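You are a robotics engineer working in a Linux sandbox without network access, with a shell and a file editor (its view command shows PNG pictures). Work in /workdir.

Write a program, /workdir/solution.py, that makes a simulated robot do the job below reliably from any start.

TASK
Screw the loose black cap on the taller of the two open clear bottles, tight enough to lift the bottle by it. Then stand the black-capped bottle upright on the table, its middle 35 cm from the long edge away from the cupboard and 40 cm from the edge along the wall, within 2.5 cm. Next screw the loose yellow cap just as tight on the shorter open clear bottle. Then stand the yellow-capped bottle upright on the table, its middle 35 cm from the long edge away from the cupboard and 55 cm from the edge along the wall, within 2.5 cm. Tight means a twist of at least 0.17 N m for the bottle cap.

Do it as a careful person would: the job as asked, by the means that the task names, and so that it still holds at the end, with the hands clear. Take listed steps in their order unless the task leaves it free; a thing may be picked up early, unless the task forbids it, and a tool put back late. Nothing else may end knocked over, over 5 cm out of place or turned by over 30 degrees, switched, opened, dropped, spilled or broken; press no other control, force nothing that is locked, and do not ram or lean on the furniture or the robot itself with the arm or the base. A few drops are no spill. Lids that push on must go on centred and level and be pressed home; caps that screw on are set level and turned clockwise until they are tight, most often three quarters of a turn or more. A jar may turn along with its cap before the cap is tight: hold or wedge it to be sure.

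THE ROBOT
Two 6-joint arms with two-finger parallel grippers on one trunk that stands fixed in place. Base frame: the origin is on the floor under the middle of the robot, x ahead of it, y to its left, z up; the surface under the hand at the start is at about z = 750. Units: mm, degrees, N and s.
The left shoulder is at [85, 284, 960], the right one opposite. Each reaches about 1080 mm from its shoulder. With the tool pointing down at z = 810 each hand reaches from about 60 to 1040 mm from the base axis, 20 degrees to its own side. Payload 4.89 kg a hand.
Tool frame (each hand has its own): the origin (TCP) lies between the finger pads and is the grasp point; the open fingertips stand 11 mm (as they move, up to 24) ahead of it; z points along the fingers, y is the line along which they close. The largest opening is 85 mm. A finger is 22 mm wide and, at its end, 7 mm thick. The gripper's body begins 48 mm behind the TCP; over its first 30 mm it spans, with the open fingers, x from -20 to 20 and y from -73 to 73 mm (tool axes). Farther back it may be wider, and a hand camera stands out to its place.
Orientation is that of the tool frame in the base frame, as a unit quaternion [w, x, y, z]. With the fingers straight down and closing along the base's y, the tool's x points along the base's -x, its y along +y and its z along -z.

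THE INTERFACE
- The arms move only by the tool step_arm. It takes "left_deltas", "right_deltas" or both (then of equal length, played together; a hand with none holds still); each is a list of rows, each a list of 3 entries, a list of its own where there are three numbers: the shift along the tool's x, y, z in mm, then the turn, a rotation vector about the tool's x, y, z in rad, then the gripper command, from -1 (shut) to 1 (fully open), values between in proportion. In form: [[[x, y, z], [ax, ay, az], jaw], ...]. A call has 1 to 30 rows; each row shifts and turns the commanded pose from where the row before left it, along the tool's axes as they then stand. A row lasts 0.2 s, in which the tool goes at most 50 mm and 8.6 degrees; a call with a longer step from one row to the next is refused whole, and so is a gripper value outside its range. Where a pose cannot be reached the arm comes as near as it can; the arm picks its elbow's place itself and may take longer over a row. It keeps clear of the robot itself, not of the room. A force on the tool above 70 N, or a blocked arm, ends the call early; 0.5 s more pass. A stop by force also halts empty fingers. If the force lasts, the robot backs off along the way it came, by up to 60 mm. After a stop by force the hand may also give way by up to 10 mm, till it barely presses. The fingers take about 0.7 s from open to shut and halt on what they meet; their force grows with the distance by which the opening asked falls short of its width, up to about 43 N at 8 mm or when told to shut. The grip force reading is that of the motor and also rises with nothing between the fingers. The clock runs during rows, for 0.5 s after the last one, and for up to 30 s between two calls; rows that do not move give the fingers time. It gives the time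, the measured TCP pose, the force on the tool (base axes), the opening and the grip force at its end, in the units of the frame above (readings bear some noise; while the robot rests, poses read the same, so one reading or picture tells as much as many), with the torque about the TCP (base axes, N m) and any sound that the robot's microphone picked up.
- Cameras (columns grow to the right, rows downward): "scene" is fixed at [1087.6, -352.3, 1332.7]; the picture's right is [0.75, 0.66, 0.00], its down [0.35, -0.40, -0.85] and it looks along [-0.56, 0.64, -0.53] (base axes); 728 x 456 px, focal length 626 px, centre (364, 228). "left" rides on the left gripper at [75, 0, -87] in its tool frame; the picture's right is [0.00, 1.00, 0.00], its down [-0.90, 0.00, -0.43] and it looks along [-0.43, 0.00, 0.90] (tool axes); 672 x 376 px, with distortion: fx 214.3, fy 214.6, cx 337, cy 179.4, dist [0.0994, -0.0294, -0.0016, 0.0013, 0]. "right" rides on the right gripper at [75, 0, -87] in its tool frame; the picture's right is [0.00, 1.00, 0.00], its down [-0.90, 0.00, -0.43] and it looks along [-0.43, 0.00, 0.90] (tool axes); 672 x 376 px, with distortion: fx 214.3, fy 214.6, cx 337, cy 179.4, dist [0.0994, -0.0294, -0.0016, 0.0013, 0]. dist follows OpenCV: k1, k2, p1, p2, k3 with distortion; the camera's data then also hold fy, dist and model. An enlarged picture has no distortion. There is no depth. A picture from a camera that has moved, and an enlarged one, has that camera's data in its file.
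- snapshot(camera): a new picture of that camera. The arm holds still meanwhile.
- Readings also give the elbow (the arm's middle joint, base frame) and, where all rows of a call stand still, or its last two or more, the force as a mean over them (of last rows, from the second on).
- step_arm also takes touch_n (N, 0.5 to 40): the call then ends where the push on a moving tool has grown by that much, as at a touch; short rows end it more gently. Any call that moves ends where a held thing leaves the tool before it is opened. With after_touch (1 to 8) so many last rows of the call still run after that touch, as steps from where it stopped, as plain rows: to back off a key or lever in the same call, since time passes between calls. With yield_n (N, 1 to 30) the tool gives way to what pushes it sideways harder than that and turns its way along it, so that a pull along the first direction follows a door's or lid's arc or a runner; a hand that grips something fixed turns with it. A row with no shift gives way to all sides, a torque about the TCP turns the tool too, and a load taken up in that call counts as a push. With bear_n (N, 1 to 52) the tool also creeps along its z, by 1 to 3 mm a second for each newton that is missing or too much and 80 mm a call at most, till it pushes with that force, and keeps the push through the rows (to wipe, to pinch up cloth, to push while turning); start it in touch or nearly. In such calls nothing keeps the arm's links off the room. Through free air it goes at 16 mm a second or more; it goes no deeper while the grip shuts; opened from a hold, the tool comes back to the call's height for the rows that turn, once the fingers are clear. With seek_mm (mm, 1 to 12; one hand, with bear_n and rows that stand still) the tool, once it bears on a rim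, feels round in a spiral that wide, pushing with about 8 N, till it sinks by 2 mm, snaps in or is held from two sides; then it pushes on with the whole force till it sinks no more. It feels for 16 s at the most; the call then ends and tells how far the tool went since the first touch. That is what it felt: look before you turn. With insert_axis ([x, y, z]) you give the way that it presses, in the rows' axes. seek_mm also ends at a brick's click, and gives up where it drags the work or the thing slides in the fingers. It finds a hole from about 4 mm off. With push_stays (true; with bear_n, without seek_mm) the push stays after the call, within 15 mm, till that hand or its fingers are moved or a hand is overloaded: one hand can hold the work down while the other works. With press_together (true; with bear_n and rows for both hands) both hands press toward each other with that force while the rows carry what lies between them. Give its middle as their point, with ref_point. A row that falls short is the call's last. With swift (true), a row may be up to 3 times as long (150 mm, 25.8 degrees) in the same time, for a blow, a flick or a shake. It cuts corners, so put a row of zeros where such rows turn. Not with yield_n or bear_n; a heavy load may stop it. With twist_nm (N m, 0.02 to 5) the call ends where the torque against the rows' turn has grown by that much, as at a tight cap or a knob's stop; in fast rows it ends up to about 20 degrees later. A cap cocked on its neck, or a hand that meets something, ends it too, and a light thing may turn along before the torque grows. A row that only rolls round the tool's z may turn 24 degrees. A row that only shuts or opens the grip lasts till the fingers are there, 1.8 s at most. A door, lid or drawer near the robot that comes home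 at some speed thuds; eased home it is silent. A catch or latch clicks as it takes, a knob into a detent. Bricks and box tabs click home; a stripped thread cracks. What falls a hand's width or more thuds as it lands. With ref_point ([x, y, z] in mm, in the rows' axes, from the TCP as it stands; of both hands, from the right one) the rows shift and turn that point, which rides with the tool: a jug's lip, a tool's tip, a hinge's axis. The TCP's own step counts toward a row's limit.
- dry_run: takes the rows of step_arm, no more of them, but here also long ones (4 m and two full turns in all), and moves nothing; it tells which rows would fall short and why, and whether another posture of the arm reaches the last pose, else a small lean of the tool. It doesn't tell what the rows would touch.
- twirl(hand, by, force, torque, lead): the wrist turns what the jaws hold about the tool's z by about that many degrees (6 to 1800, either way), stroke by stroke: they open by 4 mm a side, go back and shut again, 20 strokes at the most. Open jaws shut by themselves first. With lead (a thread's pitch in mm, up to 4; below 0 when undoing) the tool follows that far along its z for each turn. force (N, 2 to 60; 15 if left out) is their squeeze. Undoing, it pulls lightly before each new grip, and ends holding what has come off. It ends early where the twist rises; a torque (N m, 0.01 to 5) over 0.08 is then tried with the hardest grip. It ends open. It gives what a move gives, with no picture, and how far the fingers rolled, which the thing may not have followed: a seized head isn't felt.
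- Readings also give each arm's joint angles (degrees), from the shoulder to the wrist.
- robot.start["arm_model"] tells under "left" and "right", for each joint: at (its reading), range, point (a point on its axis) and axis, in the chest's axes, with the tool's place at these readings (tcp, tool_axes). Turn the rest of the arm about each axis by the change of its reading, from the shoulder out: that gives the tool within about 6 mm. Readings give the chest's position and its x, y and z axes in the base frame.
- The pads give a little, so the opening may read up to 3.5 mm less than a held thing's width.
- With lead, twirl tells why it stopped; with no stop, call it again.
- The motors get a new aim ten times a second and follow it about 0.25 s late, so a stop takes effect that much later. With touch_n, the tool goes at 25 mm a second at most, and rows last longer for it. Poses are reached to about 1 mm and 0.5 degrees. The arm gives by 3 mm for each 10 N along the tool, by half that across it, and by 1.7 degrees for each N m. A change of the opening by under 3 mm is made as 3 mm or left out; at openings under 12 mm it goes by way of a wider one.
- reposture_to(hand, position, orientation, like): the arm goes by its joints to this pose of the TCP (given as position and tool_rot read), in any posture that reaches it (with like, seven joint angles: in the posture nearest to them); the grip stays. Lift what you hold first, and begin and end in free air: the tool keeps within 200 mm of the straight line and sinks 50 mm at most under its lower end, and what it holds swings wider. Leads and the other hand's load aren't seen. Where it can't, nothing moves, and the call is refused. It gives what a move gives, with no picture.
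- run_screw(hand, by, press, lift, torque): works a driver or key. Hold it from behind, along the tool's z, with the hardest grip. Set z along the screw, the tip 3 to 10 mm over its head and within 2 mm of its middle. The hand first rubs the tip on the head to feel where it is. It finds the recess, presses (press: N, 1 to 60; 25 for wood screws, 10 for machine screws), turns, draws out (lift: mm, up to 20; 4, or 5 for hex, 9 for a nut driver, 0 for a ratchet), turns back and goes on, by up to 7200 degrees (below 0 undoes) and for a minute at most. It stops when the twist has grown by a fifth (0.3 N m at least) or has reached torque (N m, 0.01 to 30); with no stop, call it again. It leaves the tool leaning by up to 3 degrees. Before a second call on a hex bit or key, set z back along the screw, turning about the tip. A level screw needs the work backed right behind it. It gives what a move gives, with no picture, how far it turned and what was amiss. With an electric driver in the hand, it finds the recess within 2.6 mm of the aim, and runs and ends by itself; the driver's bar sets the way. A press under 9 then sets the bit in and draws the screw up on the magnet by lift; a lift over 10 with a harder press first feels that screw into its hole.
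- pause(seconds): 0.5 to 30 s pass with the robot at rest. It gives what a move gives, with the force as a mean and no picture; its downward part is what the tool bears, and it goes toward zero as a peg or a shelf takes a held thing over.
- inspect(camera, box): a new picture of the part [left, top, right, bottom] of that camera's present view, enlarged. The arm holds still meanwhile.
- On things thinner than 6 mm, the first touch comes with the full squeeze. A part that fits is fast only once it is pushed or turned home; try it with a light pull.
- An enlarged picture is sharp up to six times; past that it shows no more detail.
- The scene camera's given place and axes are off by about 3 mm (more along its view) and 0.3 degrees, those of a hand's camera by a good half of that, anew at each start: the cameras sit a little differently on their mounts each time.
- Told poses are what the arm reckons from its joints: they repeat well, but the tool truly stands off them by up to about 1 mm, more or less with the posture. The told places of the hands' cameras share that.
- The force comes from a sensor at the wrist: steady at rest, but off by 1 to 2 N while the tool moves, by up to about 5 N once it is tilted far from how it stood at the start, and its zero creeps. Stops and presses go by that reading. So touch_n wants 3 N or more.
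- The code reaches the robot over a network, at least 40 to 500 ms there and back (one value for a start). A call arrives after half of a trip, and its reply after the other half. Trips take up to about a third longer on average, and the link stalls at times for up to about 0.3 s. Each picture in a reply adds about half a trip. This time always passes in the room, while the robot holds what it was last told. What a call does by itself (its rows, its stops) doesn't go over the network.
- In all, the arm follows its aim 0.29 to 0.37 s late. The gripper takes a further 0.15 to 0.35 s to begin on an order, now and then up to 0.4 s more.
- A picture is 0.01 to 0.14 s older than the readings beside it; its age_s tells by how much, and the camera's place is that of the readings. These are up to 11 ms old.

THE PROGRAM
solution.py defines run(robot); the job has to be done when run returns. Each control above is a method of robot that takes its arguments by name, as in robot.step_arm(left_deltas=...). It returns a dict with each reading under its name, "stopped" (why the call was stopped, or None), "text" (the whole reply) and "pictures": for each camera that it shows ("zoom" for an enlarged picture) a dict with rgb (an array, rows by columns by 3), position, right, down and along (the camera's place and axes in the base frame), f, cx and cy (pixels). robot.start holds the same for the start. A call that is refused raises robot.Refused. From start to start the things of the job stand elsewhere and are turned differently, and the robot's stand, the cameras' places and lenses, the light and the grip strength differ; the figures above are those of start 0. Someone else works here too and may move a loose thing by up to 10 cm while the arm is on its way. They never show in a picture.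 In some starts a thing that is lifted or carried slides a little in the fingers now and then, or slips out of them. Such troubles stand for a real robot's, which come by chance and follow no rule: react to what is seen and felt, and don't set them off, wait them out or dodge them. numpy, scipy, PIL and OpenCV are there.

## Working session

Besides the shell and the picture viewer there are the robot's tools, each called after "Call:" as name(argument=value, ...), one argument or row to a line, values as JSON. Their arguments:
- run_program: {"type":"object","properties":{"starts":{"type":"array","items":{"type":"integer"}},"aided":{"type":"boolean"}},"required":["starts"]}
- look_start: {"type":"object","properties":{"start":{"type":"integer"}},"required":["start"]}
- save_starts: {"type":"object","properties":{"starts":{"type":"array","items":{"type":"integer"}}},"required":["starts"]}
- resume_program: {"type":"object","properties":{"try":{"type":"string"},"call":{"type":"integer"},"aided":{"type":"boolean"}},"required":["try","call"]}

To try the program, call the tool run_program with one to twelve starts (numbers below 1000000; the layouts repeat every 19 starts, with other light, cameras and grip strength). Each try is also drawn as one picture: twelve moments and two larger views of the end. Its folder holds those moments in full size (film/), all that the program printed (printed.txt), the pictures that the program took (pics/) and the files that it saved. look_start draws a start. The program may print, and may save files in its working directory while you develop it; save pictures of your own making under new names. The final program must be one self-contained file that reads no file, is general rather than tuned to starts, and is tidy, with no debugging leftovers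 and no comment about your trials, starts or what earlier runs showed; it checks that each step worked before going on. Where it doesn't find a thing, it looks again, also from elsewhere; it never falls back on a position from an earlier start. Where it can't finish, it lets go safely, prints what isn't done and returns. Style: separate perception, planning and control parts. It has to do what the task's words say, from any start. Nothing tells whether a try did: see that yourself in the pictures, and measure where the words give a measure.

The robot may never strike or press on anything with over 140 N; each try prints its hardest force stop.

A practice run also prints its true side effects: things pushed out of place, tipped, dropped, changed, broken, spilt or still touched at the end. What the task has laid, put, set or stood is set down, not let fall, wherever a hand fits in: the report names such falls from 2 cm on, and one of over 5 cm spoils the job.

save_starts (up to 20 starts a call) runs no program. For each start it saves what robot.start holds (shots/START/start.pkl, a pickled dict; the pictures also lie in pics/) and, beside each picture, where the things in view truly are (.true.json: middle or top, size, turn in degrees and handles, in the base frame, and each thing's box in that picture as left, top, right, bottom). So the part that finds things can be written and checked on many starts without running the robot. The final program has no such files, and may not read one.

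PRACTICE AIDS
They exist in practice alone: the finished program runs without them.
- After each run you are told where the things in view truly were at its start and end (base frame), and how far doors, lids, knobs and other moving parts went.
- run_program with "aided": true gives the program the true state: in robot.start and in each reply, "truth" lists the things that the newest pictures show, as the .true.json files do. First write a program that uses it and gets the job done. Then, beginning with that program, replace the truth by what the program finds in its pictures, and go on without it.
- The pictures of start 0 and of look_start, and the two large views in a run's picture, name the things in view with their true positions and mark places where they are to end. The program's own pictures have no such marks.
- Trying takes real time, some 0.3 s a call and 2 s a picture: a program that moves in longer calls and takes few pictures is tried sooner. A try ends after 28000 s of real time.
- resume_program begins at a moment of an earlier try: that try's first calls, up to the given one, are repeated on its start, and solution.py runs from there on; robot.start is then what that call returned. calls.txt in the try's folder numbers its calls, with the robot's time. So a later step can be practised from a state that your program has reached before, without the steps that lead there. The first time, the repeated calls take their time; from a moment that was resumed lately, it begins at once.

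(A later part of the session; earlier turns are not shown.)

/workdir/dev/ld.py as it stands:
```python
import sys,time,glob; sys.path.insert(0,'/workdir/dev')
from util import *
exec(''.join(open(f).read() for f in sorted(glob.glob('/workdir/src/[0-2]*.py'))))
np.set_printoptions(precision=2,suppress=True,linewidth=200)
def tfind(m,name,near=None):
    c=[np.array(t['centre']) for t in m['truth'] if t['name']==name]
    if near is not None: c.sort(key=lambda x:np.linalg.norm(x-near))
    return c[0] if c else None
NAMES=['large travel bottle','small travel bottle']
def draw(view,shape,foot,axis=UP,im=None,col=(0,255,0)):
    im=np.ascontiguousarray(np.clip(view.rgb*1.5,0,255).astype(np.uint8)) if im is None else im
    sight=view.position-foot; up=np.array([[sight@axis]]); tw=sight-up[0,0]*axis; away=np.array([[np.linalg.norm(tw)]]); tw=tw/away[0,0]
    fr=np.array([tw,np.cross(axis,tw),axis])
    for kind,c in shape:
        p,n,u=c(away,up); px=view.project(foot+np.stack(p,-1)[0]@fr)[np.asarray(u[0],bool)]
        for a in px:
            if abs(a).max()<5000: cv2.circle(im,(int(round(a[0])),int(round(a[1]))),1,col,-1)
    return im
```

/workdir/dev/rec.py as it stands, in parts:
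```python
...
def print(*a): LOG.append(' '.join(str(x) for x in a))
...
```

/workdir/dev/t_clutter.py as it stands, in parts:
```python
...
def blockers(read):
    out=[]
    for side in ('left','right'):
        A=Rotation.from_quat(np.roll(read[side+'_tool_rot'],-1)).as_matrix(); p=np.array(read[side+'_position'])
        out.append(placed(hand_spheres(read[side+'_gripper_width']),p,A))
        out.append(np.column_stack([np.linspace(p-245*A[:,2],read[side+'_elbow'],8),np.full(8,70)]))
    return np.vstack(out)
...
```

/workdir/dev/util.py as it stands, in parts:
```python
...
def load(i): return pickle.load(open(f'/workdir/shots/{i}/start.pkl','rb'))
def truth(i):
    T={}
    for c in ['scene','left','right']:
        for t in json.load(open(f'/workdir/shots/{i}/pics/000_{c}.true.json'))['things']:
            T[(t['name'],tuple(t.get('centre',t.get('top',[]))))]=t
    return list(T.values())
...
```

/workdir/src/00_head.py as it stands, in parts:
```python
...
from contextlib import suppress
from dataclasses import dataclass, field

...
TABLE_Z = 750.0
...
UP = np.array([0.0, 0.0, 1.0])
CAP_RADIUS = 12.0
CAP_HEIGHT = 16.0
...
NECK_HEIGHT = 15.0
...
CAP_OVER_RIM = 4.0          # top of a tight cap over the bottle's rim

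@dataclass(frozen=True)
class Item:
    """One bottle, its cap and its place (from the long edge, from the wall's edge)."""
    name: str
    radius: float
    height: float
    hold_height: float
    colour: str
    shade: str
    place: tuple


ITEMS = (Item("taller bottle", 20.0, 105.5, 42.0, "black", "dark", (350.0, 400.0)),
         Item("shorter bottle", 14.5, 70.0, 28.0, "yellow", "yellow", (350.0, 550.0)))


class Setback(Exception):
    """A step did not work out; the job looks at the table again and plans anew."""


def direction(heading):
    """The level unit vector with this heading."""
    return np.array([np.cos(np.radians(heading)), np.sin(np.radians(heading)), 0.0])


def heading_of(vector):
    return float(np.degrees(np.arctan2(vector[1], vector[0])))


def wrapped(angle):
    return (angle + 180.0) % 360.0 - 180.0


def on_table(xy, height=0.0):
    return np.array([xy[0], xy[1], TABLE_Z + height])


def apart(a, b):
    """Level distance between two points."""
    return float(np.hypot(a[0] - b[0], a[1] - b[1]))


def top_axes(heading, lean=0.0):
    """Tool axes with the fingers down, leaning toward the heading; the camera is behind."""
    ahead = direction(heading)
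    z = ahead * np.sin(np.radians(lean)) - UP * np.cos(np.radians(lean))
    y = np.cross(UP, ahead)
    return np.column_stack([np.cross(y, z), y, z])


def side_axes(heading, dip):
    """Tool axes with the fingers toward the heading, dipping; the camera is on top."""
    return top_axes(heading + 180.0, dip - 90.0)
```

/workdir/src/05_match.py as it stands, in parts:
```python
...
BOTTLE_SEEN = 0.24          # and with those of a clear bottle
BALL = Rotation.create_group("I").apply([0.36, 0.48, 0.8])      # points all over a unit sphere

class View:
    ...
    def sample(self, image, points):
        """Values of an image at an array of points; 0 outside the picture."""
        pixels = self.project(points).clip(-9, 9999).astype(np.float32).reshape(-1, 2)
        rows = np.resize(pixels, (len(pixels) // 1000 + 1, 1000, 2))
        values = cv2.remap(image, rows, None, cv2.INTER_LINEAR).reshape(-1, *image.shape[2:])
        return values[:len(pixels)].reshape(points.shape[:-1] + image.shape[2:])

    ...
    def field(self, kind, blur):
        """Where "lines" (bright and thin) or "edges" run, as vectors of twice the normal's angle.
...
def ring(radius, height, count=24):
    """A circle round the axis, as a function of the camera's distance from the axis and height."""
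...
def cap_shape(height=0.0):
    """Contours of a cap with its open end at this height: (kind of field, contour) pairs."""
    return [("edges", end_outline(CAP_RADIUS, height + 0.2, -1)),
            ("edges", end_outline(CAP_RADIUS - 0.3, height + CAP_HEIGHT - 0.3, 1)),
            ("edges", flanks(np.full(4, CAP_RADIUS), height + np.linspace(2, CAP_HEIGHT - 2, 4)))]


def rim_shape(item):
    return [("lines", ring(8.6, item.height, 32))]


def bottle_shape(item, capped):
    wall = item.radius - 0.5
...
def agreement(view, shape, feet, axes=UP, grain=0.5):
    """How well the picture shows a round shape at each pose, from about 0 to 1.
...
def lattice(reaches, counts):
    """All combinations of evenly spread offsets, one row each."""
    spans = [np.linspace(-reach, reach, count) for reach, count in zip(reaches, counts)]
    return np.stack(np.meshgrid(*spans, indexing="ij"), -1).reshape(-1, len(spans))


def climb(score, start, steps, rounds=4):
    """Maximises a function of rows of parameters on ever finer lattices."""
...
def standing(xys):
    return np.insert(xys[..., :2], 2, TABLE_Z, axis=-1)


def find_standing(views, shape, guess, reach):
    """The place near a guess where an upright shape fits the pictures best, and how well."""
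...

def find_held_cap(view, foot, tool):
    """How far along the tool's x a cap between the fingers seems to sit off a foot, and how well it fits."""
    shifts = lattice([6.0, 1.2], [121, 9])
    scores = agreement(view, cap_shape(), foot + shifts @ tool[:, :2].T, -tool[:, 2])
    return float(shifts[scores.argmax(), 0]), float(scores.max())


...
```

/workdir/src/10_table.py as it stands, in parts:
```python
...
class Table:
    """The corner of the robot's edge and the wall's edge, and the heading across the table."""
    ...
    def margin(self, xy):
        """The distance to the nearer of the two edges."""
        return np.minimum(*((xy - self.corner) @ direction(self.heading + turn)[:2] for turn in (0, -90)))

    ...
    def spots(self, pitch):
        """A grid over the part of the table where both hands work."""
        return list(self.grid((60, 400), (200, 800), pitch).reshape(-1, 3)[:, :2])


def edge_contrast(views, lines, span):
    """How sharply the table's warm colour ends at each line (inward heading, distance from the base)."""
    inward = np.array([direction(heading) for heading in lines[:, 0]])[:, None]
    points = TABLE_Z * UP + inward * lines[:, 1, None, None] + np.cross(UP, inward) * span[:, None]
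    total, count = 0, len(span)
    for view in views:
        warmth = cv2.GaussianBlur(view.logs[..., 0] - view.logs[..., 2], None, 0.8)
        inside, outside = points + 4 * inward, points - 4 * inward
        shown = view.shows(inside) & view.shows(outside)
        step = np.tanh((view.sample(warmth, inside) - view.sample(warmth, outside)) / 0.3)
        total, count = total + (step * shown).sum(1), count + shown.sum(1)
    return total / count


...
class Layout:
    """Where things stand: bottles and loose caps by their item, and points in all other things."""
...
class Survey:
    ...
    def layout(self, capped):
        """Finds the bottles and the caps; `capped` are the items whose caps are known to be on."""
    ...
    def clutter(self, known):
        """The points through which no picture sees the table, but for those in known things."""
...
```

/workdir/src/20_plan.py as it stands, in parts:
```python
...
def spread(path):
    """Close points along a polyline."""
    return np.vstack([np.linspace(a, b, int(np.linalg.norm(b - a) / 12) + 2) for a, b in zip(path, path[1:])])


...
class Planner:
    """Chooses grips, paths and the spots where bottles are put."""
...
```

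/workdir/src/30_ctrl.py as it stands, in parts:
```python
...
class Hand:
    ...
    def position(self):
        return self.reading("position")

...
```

```bash
cd /workdir; grep -n -i -E "other arm|Looking|layout" runs/010_start131/log.txt | cut -c1-420 | head -20; cd dev; cat > t_arm.py <<'EOF'
from t_clutter import *
calls=pickle.load(open('/workdir/runs/010_start131/calls.pkl','rb'))
s=load(17); P=Planner(s)
print(P.holder.points,P.holder.axes,s['right_elbow'],P.holder.limits,P.top.limits)
for n,w,name,k,r in calls:
    if 'pick_cap' in w and n<130:
        S=blockers(r); h=len(S)//2; a,b=S[:h],S[h:]
        G=np.linalg.norm(a[:,None,:3]-b[None,:,:3],axis=2)-a[:,None,3]-b[None,:,3]; i,j=np.unravel_index(G.argmin(),G.shape)
        print(n,w[:20],r['left_position'],r['right_position'],r['right_elbow'],'%.0f'%G.min(),a[i],b[j],r['stopped'])
EOF
python3 t_arm.py
```

```text
1:   18 layout t 11.1 [532.4 606.3] 0.04 {'black': array([675.2, 123.9]), 'yellow': array([715.3, -48.5])} {'yellow': array([650.2,  56.4]), 'black': array([650.1, 228.9])} [] 6088
13:  ! 57 86.8 travel<pick_cap<screw_on step_arm ['left hand out of reach, approached as far as the arm can: row 4 (row 4: the arm would meet the other arm; short by 15.0 mm and 2.0 degrees)'] [650.2, 244.5, 960.1] 45.8 38.5
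14:  ! 58 87.8 travel<pick_cap<screw_on step_arm ['left hand out of reach, approached as far as the arm can: row 1 (row 1: the arm would meet the other arm; short by 16.0 mm and 2.0 degrees)'] [650.2, 245.0, 960.2] 45.8 38.5
15:Looking again: the left hand did not get where it was sent.
16:   82 layout t 112.3 [532.4 606.3] 0.04 {'black': array([650. , 373.9]), 'yellow': array([715.3, -48.5])} {'yellow': array([650.2,  58.9]), 'black': array([647.6, 228.9])} [] 5688
17:Looking again: no free way was found for the taller bottle.
18:   97 layout t 135.7 [532.4 606.3] 0.04 {'black': array([650. , 373.9]), 'yellow': array([715.3, -48.5])} {'yellow': array([650.2,  56.4]), 'black': array([650.1, 228.9])} [] 3976
22:  ! 112 171.6 travel<pick_cap<screw_on step_arm ['left hand out of reach, approached as far as the arm can: row 4 (row 4: the arm would meet the other arm; short by 15.0 mm and 2.0 degrees)'] [650.0, 243.2, 959.2] 45.8 38.5
23:  ! 113 172.6 travel<pick_cap<screw_on step_arm ['left hand out of reach, approached as far as the arm can: row 1 (row 1: the arm would meet the other arm; short by 14.0 mm and 2.0 degrees)'] [650.1, 243.5, 959.2] 45.8 38.5
24:Looking again: the left hand did not get where it was sent.
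25:   137 layout t 197.4 [532.4 606.3] 0.04 {'black': array([650. , 373.9]), 'yellow': array([715.3, -48.5])} {'yellow': array([650.2,  56.4]), 'black': array([650.1, 226.4])} [] 6120
26:Looking again: no free way was found for the taller bottle.
27:   152 layout t 236.5 [532.4 606.3] 0.04 {'black': array([650. , 373.9]), 'yellow': array([715.3, -48.5])} {'yellow': array([650.2,  58.9]), 'black': array([647.6, 228.9])} [] 6251
28:Looking again: no free way was found for the taller bottle.
29:   168 layout t 260.9 [532.4 606.3] 0.04 {'black': array([647.5, 373.9]), 'yellow': array([715.3, -48.5])} {'yellow': array([650.2,  58.9]), 'black': array([650.1, 228.9])} [] 3987
33:  ! 184 300.3 travel<pick_cap<screw_on step_arm ['left hand out of reach, approached as far as the arm can: row 4 (row 4: the arm would meet the other arm; short by 15.0 mm and 2.0 degrees)'] [650.3, 244.3, 960.0] 45.8 38.5
34:  ! 185 301.3 travel<pick_cap<screw_on step_arm ['left hand out of reach, approached as far as the arm can: row 1 (row 1: the arm would meet the other arm; short by 15.0 mm and 2.0 degrees)'] [650.4, 244.6, 960.1] 45.8 38.5
35:Looking again: the left hand did not get where it was sent.
36:   208 layout t 325.1 [532.4 606.3] 0.04 {'black': array([647.5, 373.9]), 'yellow': array([715.3, -48.5])} {'yellow': array([650.2,  58.9]), 'black': array([647.6, 228.9])} [] 5946
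40:  ! 223 365.3 travel<pick_cap<screw_on step_arm ['left hand out of reach, approached as far as the arm can: row 5 (row 5: the arm would meet the other arm; short by 29.0 mm and 7.0 degrees)'] [648.6, 257.4, 960.3] 45.8 38.5
[[  59.9 -420.1  960.2]
 [  44.1 -283.   960.2]
 [  44.1 -283.   960.2]
 [ 143.  -403.5 1376.7]
 [ 524.3 -359.5 1296.7]
 [ 509.7 -233.3 1296.7]
 [ 609.2 -221.9 1196.8]] [[ 0.    0.    1.  ]
 [-0.11  0.99  0.  ]
 [ 0.    0.    0.  ]
 [-0.11  0.99  0.  ]
 [ 0.11 -0.99  0.  ]
 [-0.99 -0.11 -0.  ]
 [ 0.   -0.   -1.  ]] [143.0, -402.8, 1377.0] [[-170.  170.]
 [ -95.  112.]
 [   0.    0.]
 [   2.  164.]
 [ -66.  273.]
 [-170.  170.]
 [-175.  175.]] [[-170.  170.]
 [ -95.  112.]
 [   0.    0.]
 [   2.  164.]
 [ -66.  273.]
 [-170.  170.]
 [-175.  175.]]
56 travel<pick_cap<scre [652.1, 375.9, 959.9] [646.9, 371.9, 792.1] [337.0, -118.9, 1076.8] 43 [623.85 374.28 944.29   7.  ] [595.54 323.44 902.69  22.  ] None
57 travel<pick_cap<scre [650.2, 244.5, 960.1] [647.0, 371.8, 792.1] [336.9, -119.9, 1077.9] 65 [621.8  243.13 944.73   7.  ] [595.64 323.34 902.69  22.  ] None
58 travel<pick_cap<scre [650.2, 245.0, 960.2] [647.0, 371.9, 792.1] [337.0, -119.0, 1078.0] 65 [621.82 243.69 944.78   7.  ] [595.64 323.44 902.69  22.  ] None
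111 travel<pick_cap<scre [650.9, 374.9, 959.7] [645.4, 371.6, 792.3] [336.0, -120.2, 1080.1] 42 [622.59 373.14 944.22   7.  ] [594.27 323.3  903.07  22.  ] None
112 travel<pick_cap<scre [650.0, 243.2, 959.2] [645.6, 371.2, 792.3] [336.0, -120.2, 1080.1] 65 [621.71 242.05 943.61   7.  ] [594.47 322.9  903.07  22.  ] None
113 travel<pick_cap<scre [650.1, 243.5, 959.2] [645.7, 371.2, 792.3] [336.9, -120.0, 1079.9] 65 [621.81 242.4  943.61   7.  ] [594.57 322.9  903.07  22.  ] None
```

```bash
cd /workdir/dev; cat > t_arm.py <<'EOF'
from t_clutter import *
calls=pickle.load(open('/workdir/runs/010_start131/calls.pkl','rb'))
s=load(17); P=Planner(s)
def joints(arm,angles):
    turns = Rotation.from_rotvec(arm.axes * np.radians(angles - arm.rest)[:, None]).as_matrix()
    rotation, shift, points = np.eye(3), np.zeros(3), []
    for point, turn in zip(arm.points, turns):
        points.append(rotation @ point + shift); shift = shift + rotation @ (point - turn @ point); rotation = rotation @ turn
    return np.array(points+[rotation@arm.tcp+shift])
for n,w,name,k,r in calls:
    if n in(56,57,223):
        a=joints(P.top,np.array(r['left_joint angles'])); b=joints(P.holder,np.array(r['right_joint angles']))
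        print(n,r['right_joint angles'],r['left_position'],r['right_position']); print(np.hstack([a,b]))
        A,B=spread(a[3:]),spread(b[3:]); G=np.linalg.norm(A[:,None]-B[None],axis=2); i,j=np.unravel_index(G.argmin(),G.shape); print(G.min(),A[i],B[j])
EOF
python3 t_arm.py; ls ../runs/010_start131 ../runs/010_start120/film
```

```text
56 [46.4, 74.0, 0.0, 32.2, -3.8, -93.1, 1.4] [652.1, 375.9, 959.9] [646.9, 371.9, 792.1]
[[  59.9   419.9   960.2    59.9  -420.1   960.2 ]
 [  81.06  283.48  960.2   -40.03 -324.92  960.2 ]
 [  81.06  283.48  960.2   -40.03 -324.92  960.2 ]
 [ 182.33  431.78 1367.03  336.56 -119.46 1077.41]
 [ 533.7   486.2  1202.09  596.21  153.22  968.07]
 [ 553.2   360.65 1202.09  504.22  240.83  968.11]
 [ 652.15  375.96 1102.18  549.25  280.35  839.96]
 [ 652.37  376.03  960.18  646.71  371.52  791.47]]
161.07189034008437 [652.37 376.03 960.18] [614.22 341.13 807.63]
57 [46.4, 73.9, 0.0, 32.2, -3.7, -93.0, 1.4] [650.2, 244.5, 960.1] [647.0, 371.8, 792.1]
[[  59.9   419.9   960.2    59.9  -420.1   960.2 ]
 [  50.55  282.16  960.2   -40.03 -324.92  960.2 ]
 [  50.55  282.16  960.2   -40.03 -324.92  960.2 ]
 [ 202.32  403.18 1360.3   336.42 -119.61 1078.12]
 [ 560.16  378.82 1202.21  596.2   153.2   969.44]
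 [ 551.57  252.05 1202.21  504.21  240.82  969.48]
 [ 650.57  244.94 1101.44  549.43  280.78  841.54]
 [ 649.52  244.53  959.44  646.83  372.26  793.5 ]]
103.0142981036194 [649.61 244.57 971.27] [579.47 169.14 969.45]
223 [46.4, 74.7, 0.0, 30.6, -5.0, -92.8, 0.9] [648.6, 257.4, 960.3] [647.5, 374.3, 791.6]
[[  59.9   419.9   960.2    59.9  -420.1   960.2 ]
 [  53.44  282.    960.2   -40.03 -324.92  960.2 ]
 [  53.44  282.    960.2   -40.03 -324.92  960.2 ]
 [ 197.75  406.4  1362.02  337.53 -118.45 1072.41]
 [ 555.46  389.56 1202.68  598.33  155.44  969.  ]
 [ 549.53  262.64 1202.68  506.34  243.06  969.04]
 [ 649.18  257.58 1102.43  550.54  282.46  840.57]
 [ 648.88  257.11  960.43  647.32  373.99  791.37]]
108.58594437011975 [648.91 257.15 972.26] [573.24 179.34 969.01]
../runs/010_start120/film:
00_0s.png
01_16s.png
02_57s.png
03_85s.png
04_111s.png
05_146s.png
06_197s.png
07_246s.png
08_306s.png
09_380s.png
10_503s.png
11_570s.png

../runs/010_start131:
calls.pkl
calls.txt
film
film.png
log.txt
meta.pkl
pics
printed.txt
solution.py
```

```bash
cd /workdir; cp -r src dev/src_v1; python3 - <<'EOF'
import re
def sub(path, old, new, count=1):
    s=open(path).read(); assert old in s,(path,old[:60]); open(path,'w').write(s.replace(old,new,count))
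H='src/00_head.py'; M='src/05_match.py'; T='src/10_table.py'; P='src/20_plan.py'; C='src/30_ctrl.py'; J='src/40_job.py'
sub(H,'''    """The level unit vector with this heading."""
    return np.array([np.cos(np.radians(heading)), np.sin(np.radians(heading)), 0.0])
''','''    """The level unit vector with this heading."""
    angle = np.radians(heading)
    return np.stack([np.cos(angle), np.sin(angle), np.zeros_like(angle)], axis=-1)
''')
sub(H,'''def apart(a, b):''','''def raised(position, height):
    """The position, at least at this height."""
    return np.r_[position[:2], max(position[2], height)]


def apart(a, b):''')
sub(M,'''BALL = Rotation''','''HOLLOW_CONTRAST = 0.2       # a cap's open end is darker within than at its rim by this much (log)
BALL = Rotation''')
sub(M,'''def rim_shape(item):
    return [("lines", ring(8.6, item.height, 32))]


''','')
sub(M,'''def find_held_cap(''','''@dataclass
class Cap:
    """A loose cap: its place, and its axis from the open end to the top."""
    xy: np.ndarray
    axis: np.ndarray

    @property
    def upright(self):
        return self.axis[2] > 0.5

    @property
    def lying(self):
        return abs(self.axis[2]) < 0.5

    @property
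    def middle(self):
        return on_table(self.xy, CAP_RADIUS if self.lying else CAP_HEIGHT / 2)


def hollowness(views, middle, outward):
    """Above 0 if the end of a cap that faces this way is open, below if it is shut, 0 if it isn't seen."""
    end, spokes = middle + CAP_HEIGHT / 2 * outward, np.cross(BALL, outward)
    spokes /= np.linalg.norm(spokes, axis=1, keepdims=True)
    contrasts = []
    for view in views:
        if (view.position - end) @ outward > 0.25 * np.linalg.norm(view.position - end):
            rim, within = (view.sample(view.logs, end + part * CAP_RADIUS * spokes) for part in (0.92, 0.65))
            contrasts.append(np.median((rim - within)[:, 1]) - HOLLOW_CONTRAST)
    return np.mean(contrasts) if contrasts else 0.0


def find_cap(views, guess):
    """Where and how a loose cap near a guess stands or lies, and how well that fits the pictures."""
    def lying(poses, grain=0.5):
        axes = direction(poses[:, 2])
        feet = standing(poses) + CAP_RADIUS * UP - CAP_HEIGHT / 2 * axes
        return np.mean([agreement(view, cap_shape(), feet, axes, grain) for view in views], axis=0)

    xy, score = find_standing(views, cap_shape(), guess, 14.0)
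    trials = np.r_[guess, 0] + lattice([14, 14, 82.5], [19, 19, 12])
    pose, lying_score = climb(lying, trials[lying(trials, 1.0).argmax()], [0.8, 0.8, 4.0])
    cap = Cap(xy, UP) if score > lying_score else Cap(pose[:2], direction(pose[2]))
    if hollowness(views, cap.middle, cap.axis) > hollowness(views, cap.middle, -cap.axis):
        cap.axis = -cap.axis
    return cap, max(score, lying_score)


def find_held_cap(''')
sub(T,'''        inward = np.array([direction(heading) for heading in lines[:, 0]])[:, None]
'''.lstrip(),'''inward = direction(lines[:, :1])
''')
EOF
cat > src/20_plan.py <<'EOF'
# --------------------------------------------------------------------------------------
# Planning
# --------------------------------------------------------------------------------------

HOLD_DIP = 20.0             # keeps the holding hand's body off the table
HOLD_BACK = 55.0            # where the holding hand comes down, short of the bottle
HOLD_RISE = 150.0
STROKE = 80.0               # the turning fingers stay clear of the holding hand's camera
TOP_OPENING = 46.0
HOVER = 100.0               # the left hand looks from this far above a grip
TRAVEL_HEIGHT = TABLE_Z + 140.0
CLEARANCE = 20.0
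BOTTLE_LIFT = 10.0
CAP_LIFT = 18.0
CAP_TIP_HEIGHT = 3.0        # the fingertips end this far short of a cap's open end
TIPPING_LEAN = 45.0         # from this lean to its opposite, a held cap makes a quarter turn
LINK_RADIUS = 70.0
SIDE_POSTURE = (5.0, 45.0, 0.0, 100.0, 35.0, -50.0, -15.0)


class Arm:
    """The kinematics of one arm, from the robot's own model of it."""

    def __init__(self, start, side):
        model = start["arm_model"][side]
        chest = np.array(start["chest position"], float)
        self.rest = np.array(model["at"], float)
        self.limits = np.array(model["range"], float)
        self.points = np.array(model["point"], float) + chest
        self.axes = np.array(model["axis"], float)
        self.tcp = np.array(model["tcp"], float) + chest
        self.tool = np.array(model["tool_axes"], float).T
        self.base = self.points[0]

    def forward(self, angles):
        """The TCP, the tool's axes, and the points and axes of the joints at these angles."""
        turns = Rotation.from_rotvec(self.axes * np.radians(angles - self.rest)[:, None]).as_matrix()
        rotation, shift, points, axes = np.eye(3), np.zeros(3), [], []
        for point, axis, turn in zip(self.points, self.axes, turns):
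            points.append(rotation @ point + shift)
            axes.append(rotation @ axis)
            shift = shift + rotation @ (point - turn @ point)
            rotation = rotation @ turn
        return rotation @ self.tcp + shift, rotation @ self.tool, np.array(points), np.array(axes)

    def links(self, angles):
        """The outline of the forearm and the wrist, as rows of x, y, z, radius."""
        points = self.forward(angles)[2]
        return np.insert(spread(points[3:6], 60.0), 3, LINK_RADIUS, axis=1)

    def solve(self, position, axes, near):
        """Joint angles for a pose, in the posture of `near`; None if it is no easy pose."""
        angles = np.array(near, float)
        for _ in range(40):
            tcp, tool, points, hinges = self.forward(angles)
            error = np.r_[position - tcp, 300.0 * Rotation.from_matrix(axes @ tool.T).as_rotvec()]
            if np.linalg.norm(error) < 0.5:
                inside = (angles > self.limits[:, 0] + 8) & (angles < self.limits[:, 1] - 8)
                wrist = angles[5] * np.sign(near[5])
                easy = np.delete(inside, 2).all() and angles[3] > 26 and 28 < wrist < 152
                return angles if easy else None
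            jacobian = np.hstack([np.cross(hinges, tcp - points), 300.0 * hinges]).T
            step = np.degrees(jacobian.T @ np.linalg.solve(jacobian @ jacobian.T + 25 * np.eye(6), error))
            angles += step * min(1.0, 20.0 / np.abs(step).max())
        return None

    def solve_down(self, position, axes):
        """The same for a pose with the fingers about downward."""
        near = self.rest.copy()
        near[6] += self.axes[6, 2] * (bearing(axes)[0] - bearing(self.tool)[0])
        return self.solve(position, axes, near)


def bearing(axes, middle=0.0):
    """The heading, within half a turn of `middle`, and the lean of tool axes whose y is level."""
    heading = middle + wrapped(heading_of(axes[:, 1]) - 90 - middle)
    return np.array([heading, np.degrees(np.arctan2(axes[:, 2] @ direction(heading), -axes[2, 2]))])


def poses_between(start, end, stride, middle=0.0):
    """The (position, axes) poses of a straight move; the wrist never winds half a turn from `middle`."""
    first, last = (np.r_[position, bearing(axes, middle)] for position, axes in (start, end))
    way = last - first
    count = int(max(np.linalg.norm(way[:3]) / stride, np.linalg.norm(way[3:]) / 7.5)) + 1
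    return [start] + [(row[:3], top_axes(*row[3:])) for row in np.linspace(first, last, count + 1)[1:]]


def spread(path, pitch=12.0):
    """Close points along a polyline."""
    return np.vstack([np.linspace(a, b, int(np.linalg.norm(b - a) / pitch) + 2) for a, b in zip(path, path[1:])])


def fingertip(opening):
    """How far the fingertips stand ahead of the TCP; each swings on a 57 mm link."""
    return np.sqrt(57.0 ** 2 - ((opening - 12.6) / 2) ** 2) - 33.0


CAP_DEPTH = CAP_TIP_HEIGHT + fingertip(2 * CAP_RADIUS)       # from the TCP to a held cap's open end


def hand_spheres(position, axes, opening):
    """A hand's outline, as rows of x, y, z, radius."""
    tip, half = fingertip(opening), opening / 2
    spheres = [(0, 0, z, 41) for z in (-125, -150, -175, -200)] + [(0, 0, -245, 66)]
    spheres += [(0, y, z, 21) for y in (-24, 0, 24) for z in (-70, -95)]
    spheres += [(-43, y, z, 13) for y in (-8, 8) for z in (-97, -115)]
    spheres += [(80, 0, -104, 22), (55, 0, -118, 14)]
    for side in (-1, 1):
        spheres += [(x, side * (half + 5), tip - z, 7) for x in (-5, 5) for z in (6, 16, 26, 36)]
        knuckle, elbow = np.array([half + 17, tip - 52]), np.array([55 + opening / 10, -78])
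        spheres += [(0, side * y, z, 16) for y, z in np.linspace(knuckle, elbow, 4)]
    spheres = np.array(spheres, float)
    return np.column_stack([position + spheres[:, :3] @ axes.T, spheres[:, 3]])


def bottle_columns(item, xy):
    return [(xy[0], xy[1], item.radius, item.height - NECK_HEIGHT),
            (xy[0], xy[1], CAP_RADIUS, item.height + CAP_OVER_RIM)]


@dataclass
class Room:
    """What a hand must keep off: clutter, columns on the table (x, y, radius, height) and spheres."""
    clutter: cKDTree
    columns: list
    spheres: np.ndarray = field(default_factory=lambda: np.zeros((0, 4)))

    @classmethod
    def of(cls, layout, but_bottle=None, but_cap=None):
        bottles = [bottle_columns(item, xy) for item, xy in layout.bottles.items() if item != but_bottle]
        caps = [(*xy, CAP_RADIUS, 2 * CAP_RADIUS) for item, xy in layout.caps.items() if item != but_cap]
        return cls(layout.clutter, sum(bottles, caps))

    def plus(self, spheres, columns=()):
        return Room(self.clutter, self.columns + list(columns), np.vstack([self.spheres, spheres]))

    def gaps(self, spheres, shifts=np.zeros(3)):
        """The smallest gap to these spheres, for each of their shifts."""
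        centres, radii = spheres[None, :, :3] + np.atleast_2d(shifts)[:, None], spheres[:, 3]
        distance = np.minimum(self.clutter.query(centres, distance_upper_bound=130)[0], 130) - 4
        for x, y, radius, height in self.columns:
            beside = np.maximum(np.hypot(centres[..., 0] - x, centres[..., 1] - y) - radius, 0)
            distance = np.minimum(distance, np.hypot(beside, np.maximum(centres[..., 2] - TABLE_Z - height, 0)))
        others = np.linalg.norm(centres[:, :, None] - self.spheres[:, :3], axis=3) - self.spheres[:, 3]
        return (np.minimum(distance, others.min(2, initial=np.inf)) - radii).min(1)

    def gap_along(self, spheres, path):
        """The smallest gap while the spheres are shifted along a polyline."""
        return float(self.gaps(spheres, spread(path)).min())


@dataclass
class Grip:
    """A way to take a thing: the tool's axes and the TCP, counted from the thing's foot."""
    axes: np.ndarray
    offset: np.ndarray
    opening: float

    def pose(self, xy, lift=0.0):
        return on_table(xy, lift) + self.offset, self.axes

    def spheres(self, xy):
        return hand_spheres(*self.pose(xy), self.opening)


def grip_from_above(heading, lean, tip_height, beyond=6.0):
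    """Takes a round thing with the fingertips at this height; leaning, they reach past its middle."""
    axes, slant = top_axes(heading, lean), np.tan(np.radians(lean))
    tips = UP * (tip_height + 6.5 * abs(slant)) + direction(heading) * beyond * slant
    return Grip(axes, tips - fingertip(2 * CAP_RADIUS) * axes[:, 2], TOP_OPENING)


def grip_from_side(item, heading):
    offset = UP * item.hold_height - 6.0 * direction(heading)
    return Grip(side_axes(heading, HOLD_DIP), offset, 2 * item.radius + 30.0)


class Planner:
    """Chooses grips, paths and the spots where things are put."""

    def __init__(self, start):
        self.top, self.holder = Arm(start, "left"), Arm(start, "right")

    # The left arm

    def outward(self, xy):
        return heading_of(on_table(xy) - self.top.base)

    def reaches(self, pose):
        return self.top.solve_down(*pose) is not None

    def gap(self, room, pose, opening):
        """The smallest gap to the left arm at a pose; below 0 if that is no easy pose."""
        angles = self.top.solve_down(*pose)
        if angles is None:
            return min(room.gaps(hand_spheres(*pose, opening))[0], -1.0)
        return room.gaps(np.vstack([hand_spheres(*pose, opening), self.top.links(angles)]))[0]

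    def fits(self, room, grip, xy, least=4.0):
        """Whether the left hand can come down to a grip with this much room."""
        return (room.gap_along(grip.spheres(xy), [0 * UP, HOVER * UP]) > least
                and all(self.gap(room, grip.pose(xy, lift), grip.opening) > least for lift in (0, HOVER)))

    def crossing_height(self, room, opening, start, end, lowest):
        """The lowest height from which the left arm goes clear of all things between two poses."""
        gaps = {}
        for height in np.arange(max(lowest, min(start[0][2], end[0][2])), TABLE_Z + 400, 15):
            ends = [(raised(position, height), axes) for position, axes in (start, end)]
            gaps[height] = min(self.gap(room, pose, opening) for pose in poses_between(*ends, 25.0))
            if gaps[height] > CLEARANCE:
                break
        return max(gaps, key=lambda height: gaps[height] - 0.02 * height)

    def low_stretch(self, room, opening, start, end):
        """The last pose that the left hand reaches on its way toward `end` without rising."""
        poses = poses_between(start, (np.r_[end[0][:2], start[0][2]], end[1]), 15.0)
        wanted = min(self.gap(room, start, opening), CLEARANCE + 5)
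        return list(takewhile(lambda pose: self.gap(room, pose, opening) >= wanted, poses))[-1]

    def grips_from_above(self, room, places, tip_height, leans):
        """The grips that reach all these places and are clear at them, the best first."""
        ranked = []
        for lean, heading in product(leans, range(-120, 121, 15)):
            grip = grip_from_above(heading, lean, tip_height)
            gap = min(room.gap_along(grip.spheres(xy), [0 * UP, HOVER * UP]) for xy in places)
            cost = lean - 2 * min(gap, 30) + 0.05 * abs(heading - self.outward(places[-1]))
            ranked.append((cost, len(ranked), grip))
        return (grip for _, _, grip in sorted(ranked) if all(self.fits(room, grip, xy) for xy in places))

    # Caps

    def lookouts(self, xy):
        """Poses from which the left camera sees a thing on the table aslant, from all sides."""
        sides = [(self.outward(xy) + turn, back, lean) for turn, back, lean in ((0, 90, 10), (-115, 50, 0), (115, 50, 0))]
        poses = [(on_table(xy, 150) - back * direction(heading), top_axes(heading, lean)) for heading, back, lean in sides]
        return poses[:1] + [pose for pose in poses[1:] if self.reaches(pose)]

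    def cap_grip(self, room, xy):
        """The grip on an upright cap that keeps it level on the fingers' axis, or None."""
        return next(self.grips_from_above(room, [xy], CAP_TIP_HEIGHT, [0]), None)

    def tipping_place(self, room, table, xy):
        """The nearest roomy spot, and a heading, at which the hand can lean both ways; or None."""
        for spot, turn in product(sorted(table.spots(30.0), key=lambda spot: apart(spot, xy)), (90, -90, 0)):
            heading = self.outward(spot) + turn
            grips = [grip_from_above(heading, lean, CAP_TIP_HEIGHT) for lean in (TIPPING_LEAN, -TIPPING_LEAN, 0)]
            if table.margin(spot) > 110 and all(self.fits(room, grip, spot, 35.0) for grip in grips):
                return spot, heading
        return None

    def cap_move(self, room, table, cap):
        """The grip and the pose that put a cap at a roomy spot, if possible a quarter turn nearer to upright.

        Gives (grip, pose, spot), or None.
        """
        place = self.tipping_place(room, table, cap.xy)
        if place is None:
            return None
        spot, final = place
        headings = heading_of(cap.axis) + np.array([0, 180]) if cap.lying else final + np.arange(0, 360, 15)
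        leans = TIPPING_LEAN * np.array([(1, -1), (-1, 1), (0, 0), (1, 1), (-1, -1)])
        for (before, after), heading in product(leans, sorted(wrapped(headings), key=lambda h: abs(h - final))):
            grip = grip_from_above(heading, before, CAP_TIP_HEIGHT, beyond=1.5 if cap.lying else 6.0)
            turn = top_axes(final, after) @ grip.axes.T
            moved = Cap(spot, turn @ cap.axis)
            if moved.axis[2] > cap.axis[2] - 0.5 and self.fits(room, grip, cap.xy):
                return grip, (moved.middle + turn @ (grip.pose(cap.xy)[0] - cap.middle), turn @ grip.axes), spot
        return None

    # Bottles

    def carry(self, layout, item, target):
        """A grip on a bottle's top and a path for its foot, low over the table; or None."""
        room, origin = Room.of(layout, but_bottle=item), layout.bottles[item]
        body = np.array([(*on_table((0, 0), z), item.radius + 2) for z in np.arange(BOTTLE_LIFT, item.height, 12)])
        ends = np.array([[*origin, 0.0], [*target, 0.0]])
        vias = sorted(layout.table.spots(40.0), key=lambda via: apart(via, origin) + apart(via, target))
        paths = [ends] + [np.insert(ends, 1, [*via, 0.0], axis=0) for via in vias[:80]]
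        for grip in self.grips_from_above(room, [origin, target], item.height - 10.0, (0, 10, 20, 30)):
            spheres = np.vstack([body, grip.spheres((0, 0))])
            at_ends = room.gaps(spheres, ends)
            for path in paths if at_ends.min() > 2 else []:
                shifts = spread(path)
                wanted = (at_ends - 2 + 0.1 * np.linalg.norm(shifts[:, None] - ends, axis=2)).min(1)
                if (room.gaps(spheres, shifts) >= wanted.clip(max=CLEARANCE)).all() and self.reaches(grip.pose(path[1])):
                    return grip, path[:, :2]
        return None

    def hold(self, layout, item, xy):
        """The heading from which a bottle at xy can be held and capped, or None."""
        room = Room.of(layout, but_bottle=item)
        for heading in heading_of(on_table(xy) - self.holder.base) + np.array([10, 0, 20, -10, 30, -20]):
            grip, back = grip_from_side(item, heading), -HOLD_BACK * direction(heading)
            way_in = [back + HOLD_RISE * UP, back, 0 * UP]
            if room.gap_along(grip.spheres(xy), way_in) < 15:
                continue
            postures = [self.holder.solve(grip.pose(xy)[0] + shift, grip.axes, SIDE_POSTURE) for shift in way_in]
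            turning = [grip_from_above(heading + side * STROKE / 2, 0, item.height - 10) for side in (-1, 0, 1)]
            if (any(angles is None for angles in postures)
                    or any(self.gap(room, turn.pose(xy, lift), turn.opening) < 12
                           for turn in turning for lift in (0, 70))):
                continue
            if item not in layout.caps:
                return float(heading)
            arm = np.vstack([grip.spheres(xy), self.holder.links(postures[-1])])
            busy = Room.of(layout, item, item).plus(arm, bottle_columns(item, xy))
            pick = self.cap_grip(busy, layout.caps[item])
            if pick and self.fits(Room(cKDTree(np.zeros((0, 3))), [], arm), pick, layout.caps[item], CLEARANCE + 5):
                return float(heading)
        return None

    def free_spots(self, layout, item):
        """Roomy spots off the bottles' final places, the nearest to this bottle first."""
        room, xy = Room.of(layout, but_bottle=item), layout.bottles[item]
        foot = np.array([(*on_table((0, 0)), item.radius)])
        for spot in sorted(layout.table.spots(30.0), key=lambda spot: apart(spot, xy)):
            if (apart(spot, xy) > 30 and layout.table.margin(spot) > 110
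                    and all(apart(spot, layout.table.place(other.place)) > (50 if other == item else 100)
                            for other in ITEMS)
                    and room.gaps(foot, [*spot, 0])[0] > 50):
                yield spot

    def spot_to_cap(self, layout, item):
        """The nearest spot where the bottle can be held and capped, or None."""
        for spot in self.free_spots(layout, item):
            around = [spot, *(spot + 10 * direction([0, 120, 240])[:, :2])]
            if all(self.hold(layout, item, xy) is not None for xy in around) and self.carry(layout, item, spot):
                return spot
        return None

    def spot_aside(self, layout, item):
        """The nearest spot where the bottle is out of the way, or None."""
        return next((spot for spot in self.free_spots(layout, item) if self.carry(layout, item, spot)), None)


EOF
sed -i 's/^from dataclasses import dataclass, field/from dataclasses import dataclass, field\nfrom itertools import product, takewhile/' src/00_head.py
cat > dev/t_plan.py <<'EOF'
from ld import *
exec(open('/workdir/src/40_job.py').read().split('class Job')[0])
def layout_of(i):
    s=load(i); T=truth(i); P=Planner(s)
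    g=lambda n:[np.array(t['centre'][:2]) for t in T if t['name']==n and (n!='bottle cap' or t['centre'][2]<770)]
    caps=sorted(g('bottle cap'),key=lambda c:-c[1]); bots=[g('large travel bottle')[0],g('small travel bottle')[0]]
    table=Table(caps[0]+[-120,370],0.)
    jar=np.array([on_table(table.place((360+a,800+b)),z) for a in range(-30,31,10) for b in range(-30,31,10) for z in range(8,60,10)])
    return P,Layout(table,dict(zip(ITEMS,bots)),dict(zip(ITEMS,caps)),set(),cKDTree(jar))
def one(i):
    P,L=layout_of(i); out=[]; table=L.table
    for k,item in enumerate(ITEMS):
        t0=time.time(); xy=L.bottles[item]
        h=P.hold(L,item,xy)
        if h is None:
            o=xy; xy=P.spot_to_cap(L,item); out.append(f'{o-table.corner}->{xy-table.corner}'); L.bottles[item]=xy; h=P.hold(L,item,xy)
        del L.caps[item]
        goal=table.place(item.place); c=P.carry(L,item,goal); L.bottles[item]=goal
        out.append('H %.0f carry %s n%d t%.1f |'%(h,bearing(c[0].axes).round(),len(c[1]),time.time()-t0))
    return ' '.join([str(i),str(table.corner.round())]+out)
if __name__=='__main__':
    from multiprocessing import Pool
    print(*Pool().map(one,range(19)),sep='\n')
EOF
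cd dev; nproc; time python3 t_plan.py
```

```text
2
0 [530. 650.] [ 323. -431.]->[ 210. -740.] H 36 carry [-15.   0.] n2 t4.3 | H 43 carry [-15.  10.] n2 t0.1 |
1 [480. 600.] H 51 carry [-15.   0.] n2 t0.1 | H 37 carry [-30.   0.] n2 t0.1 |
2 [530. 650.] [ 164. -431.]->[ 240. -470.] H 50 carry [-15.   0.] n2 t0.5 | H 41 carry [-15.  10.] n2 t0.2 |
3 [530. 600.] [ 171. -425.]->[ 240. -410.] H 71 carry [-15.   0.] n2 t0.6 | [ 299. -673.]->[ 240. -680.] H 36 carry [-30.  10.] n2 t0.5 |
4 [580. 650.] [ 303. -416.]->[ 240. -470.] H 58 carry [-15.  10.] n2 t1.0 | [ 297. -599.]->[ 270. -560.] H 43 carry [-15.  20.] n2 t0.7 |
5 [480. 600.] H 73 carry [-15.   0.] n2 t0.1 | H 38 carry [-30.   0.] n2 t0.1 |
6 [530. 600.] H 71 carry [-15.   0.] n2 t0.1 | H 39 carry [-30.  10.] n2 t0.1 |
7 [530. 600.] H 59 carry [-15.   0.] n2 t0.1 | H 39 carry [-30.  10.] n2 t0.1 |
8 [580. 600.] H 57 carry [-15.  10.] n2 t0.1 | [ 209. -689.]->[ 180. -680.] H 36 carry [-30.  20.] n2 t0.5 |
9 [530. 650.] H 70 carry [-15.   0.] n2 t0.1 | H 38 carry [-15.  10.] n2 t0.1 |
10 [530. 600.] [ 220. -435.]->[ 180. -620.] H 42 carry [-15.   0.] n3 t1.8 | H 42 carry [-30.  10.] n2 t0.1 |
11 [530. 650.] H 51 carry [-15.   0.] n2 t0.1 | H 43 carry [-15.  10.] n2 t0.1 |
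12 [530. 650.] [ 223. -476.]->[ 240. -440.] H 62 carry [-15.   0.] n2 t0.3 | H 40 carry [-15.  10.] n2 t0.1 |
13 [530. 600.] H 35 carry [-15.   0.] n2 t0.1 | H 37 carry [-30.  10.] n2 t0.1 |
14 [530. 600.] [ 251. -470.]->[ 270. -620.] H 48 carry [-15.   0.] n2 t1.1 | H 64 carry [-30.  10.] n2 t0.1 |
15 [580. 650.] H 57 carry [-15.  10.] n2 t0.1 | [ 260. -691.]->[ 240. -650.] H 39 carry [-15.  20.] n2 t0.6 |
16 [530. 600.] [ 188. -404.]->[ 270. -470.] H 47 carry [-15.   0.] n2 t0.9 | H 37 carry [-30.  10.] n2 t0.1 |
17 [530. 600.] H 62 carry [-15.   0.] n2 t0.1 | H 40 carry [-30.  10.] n2 t0.1 |
18 [530. 650.] [ 292. -410.]->[ 300. -440.] H 49 carry [-15.   0.] n2 t0.3 | H 40 carry [-15.  10.] n2 t0.2 |
real	0m8.922s
user	0m16.402s
sys	0m0.109s
```

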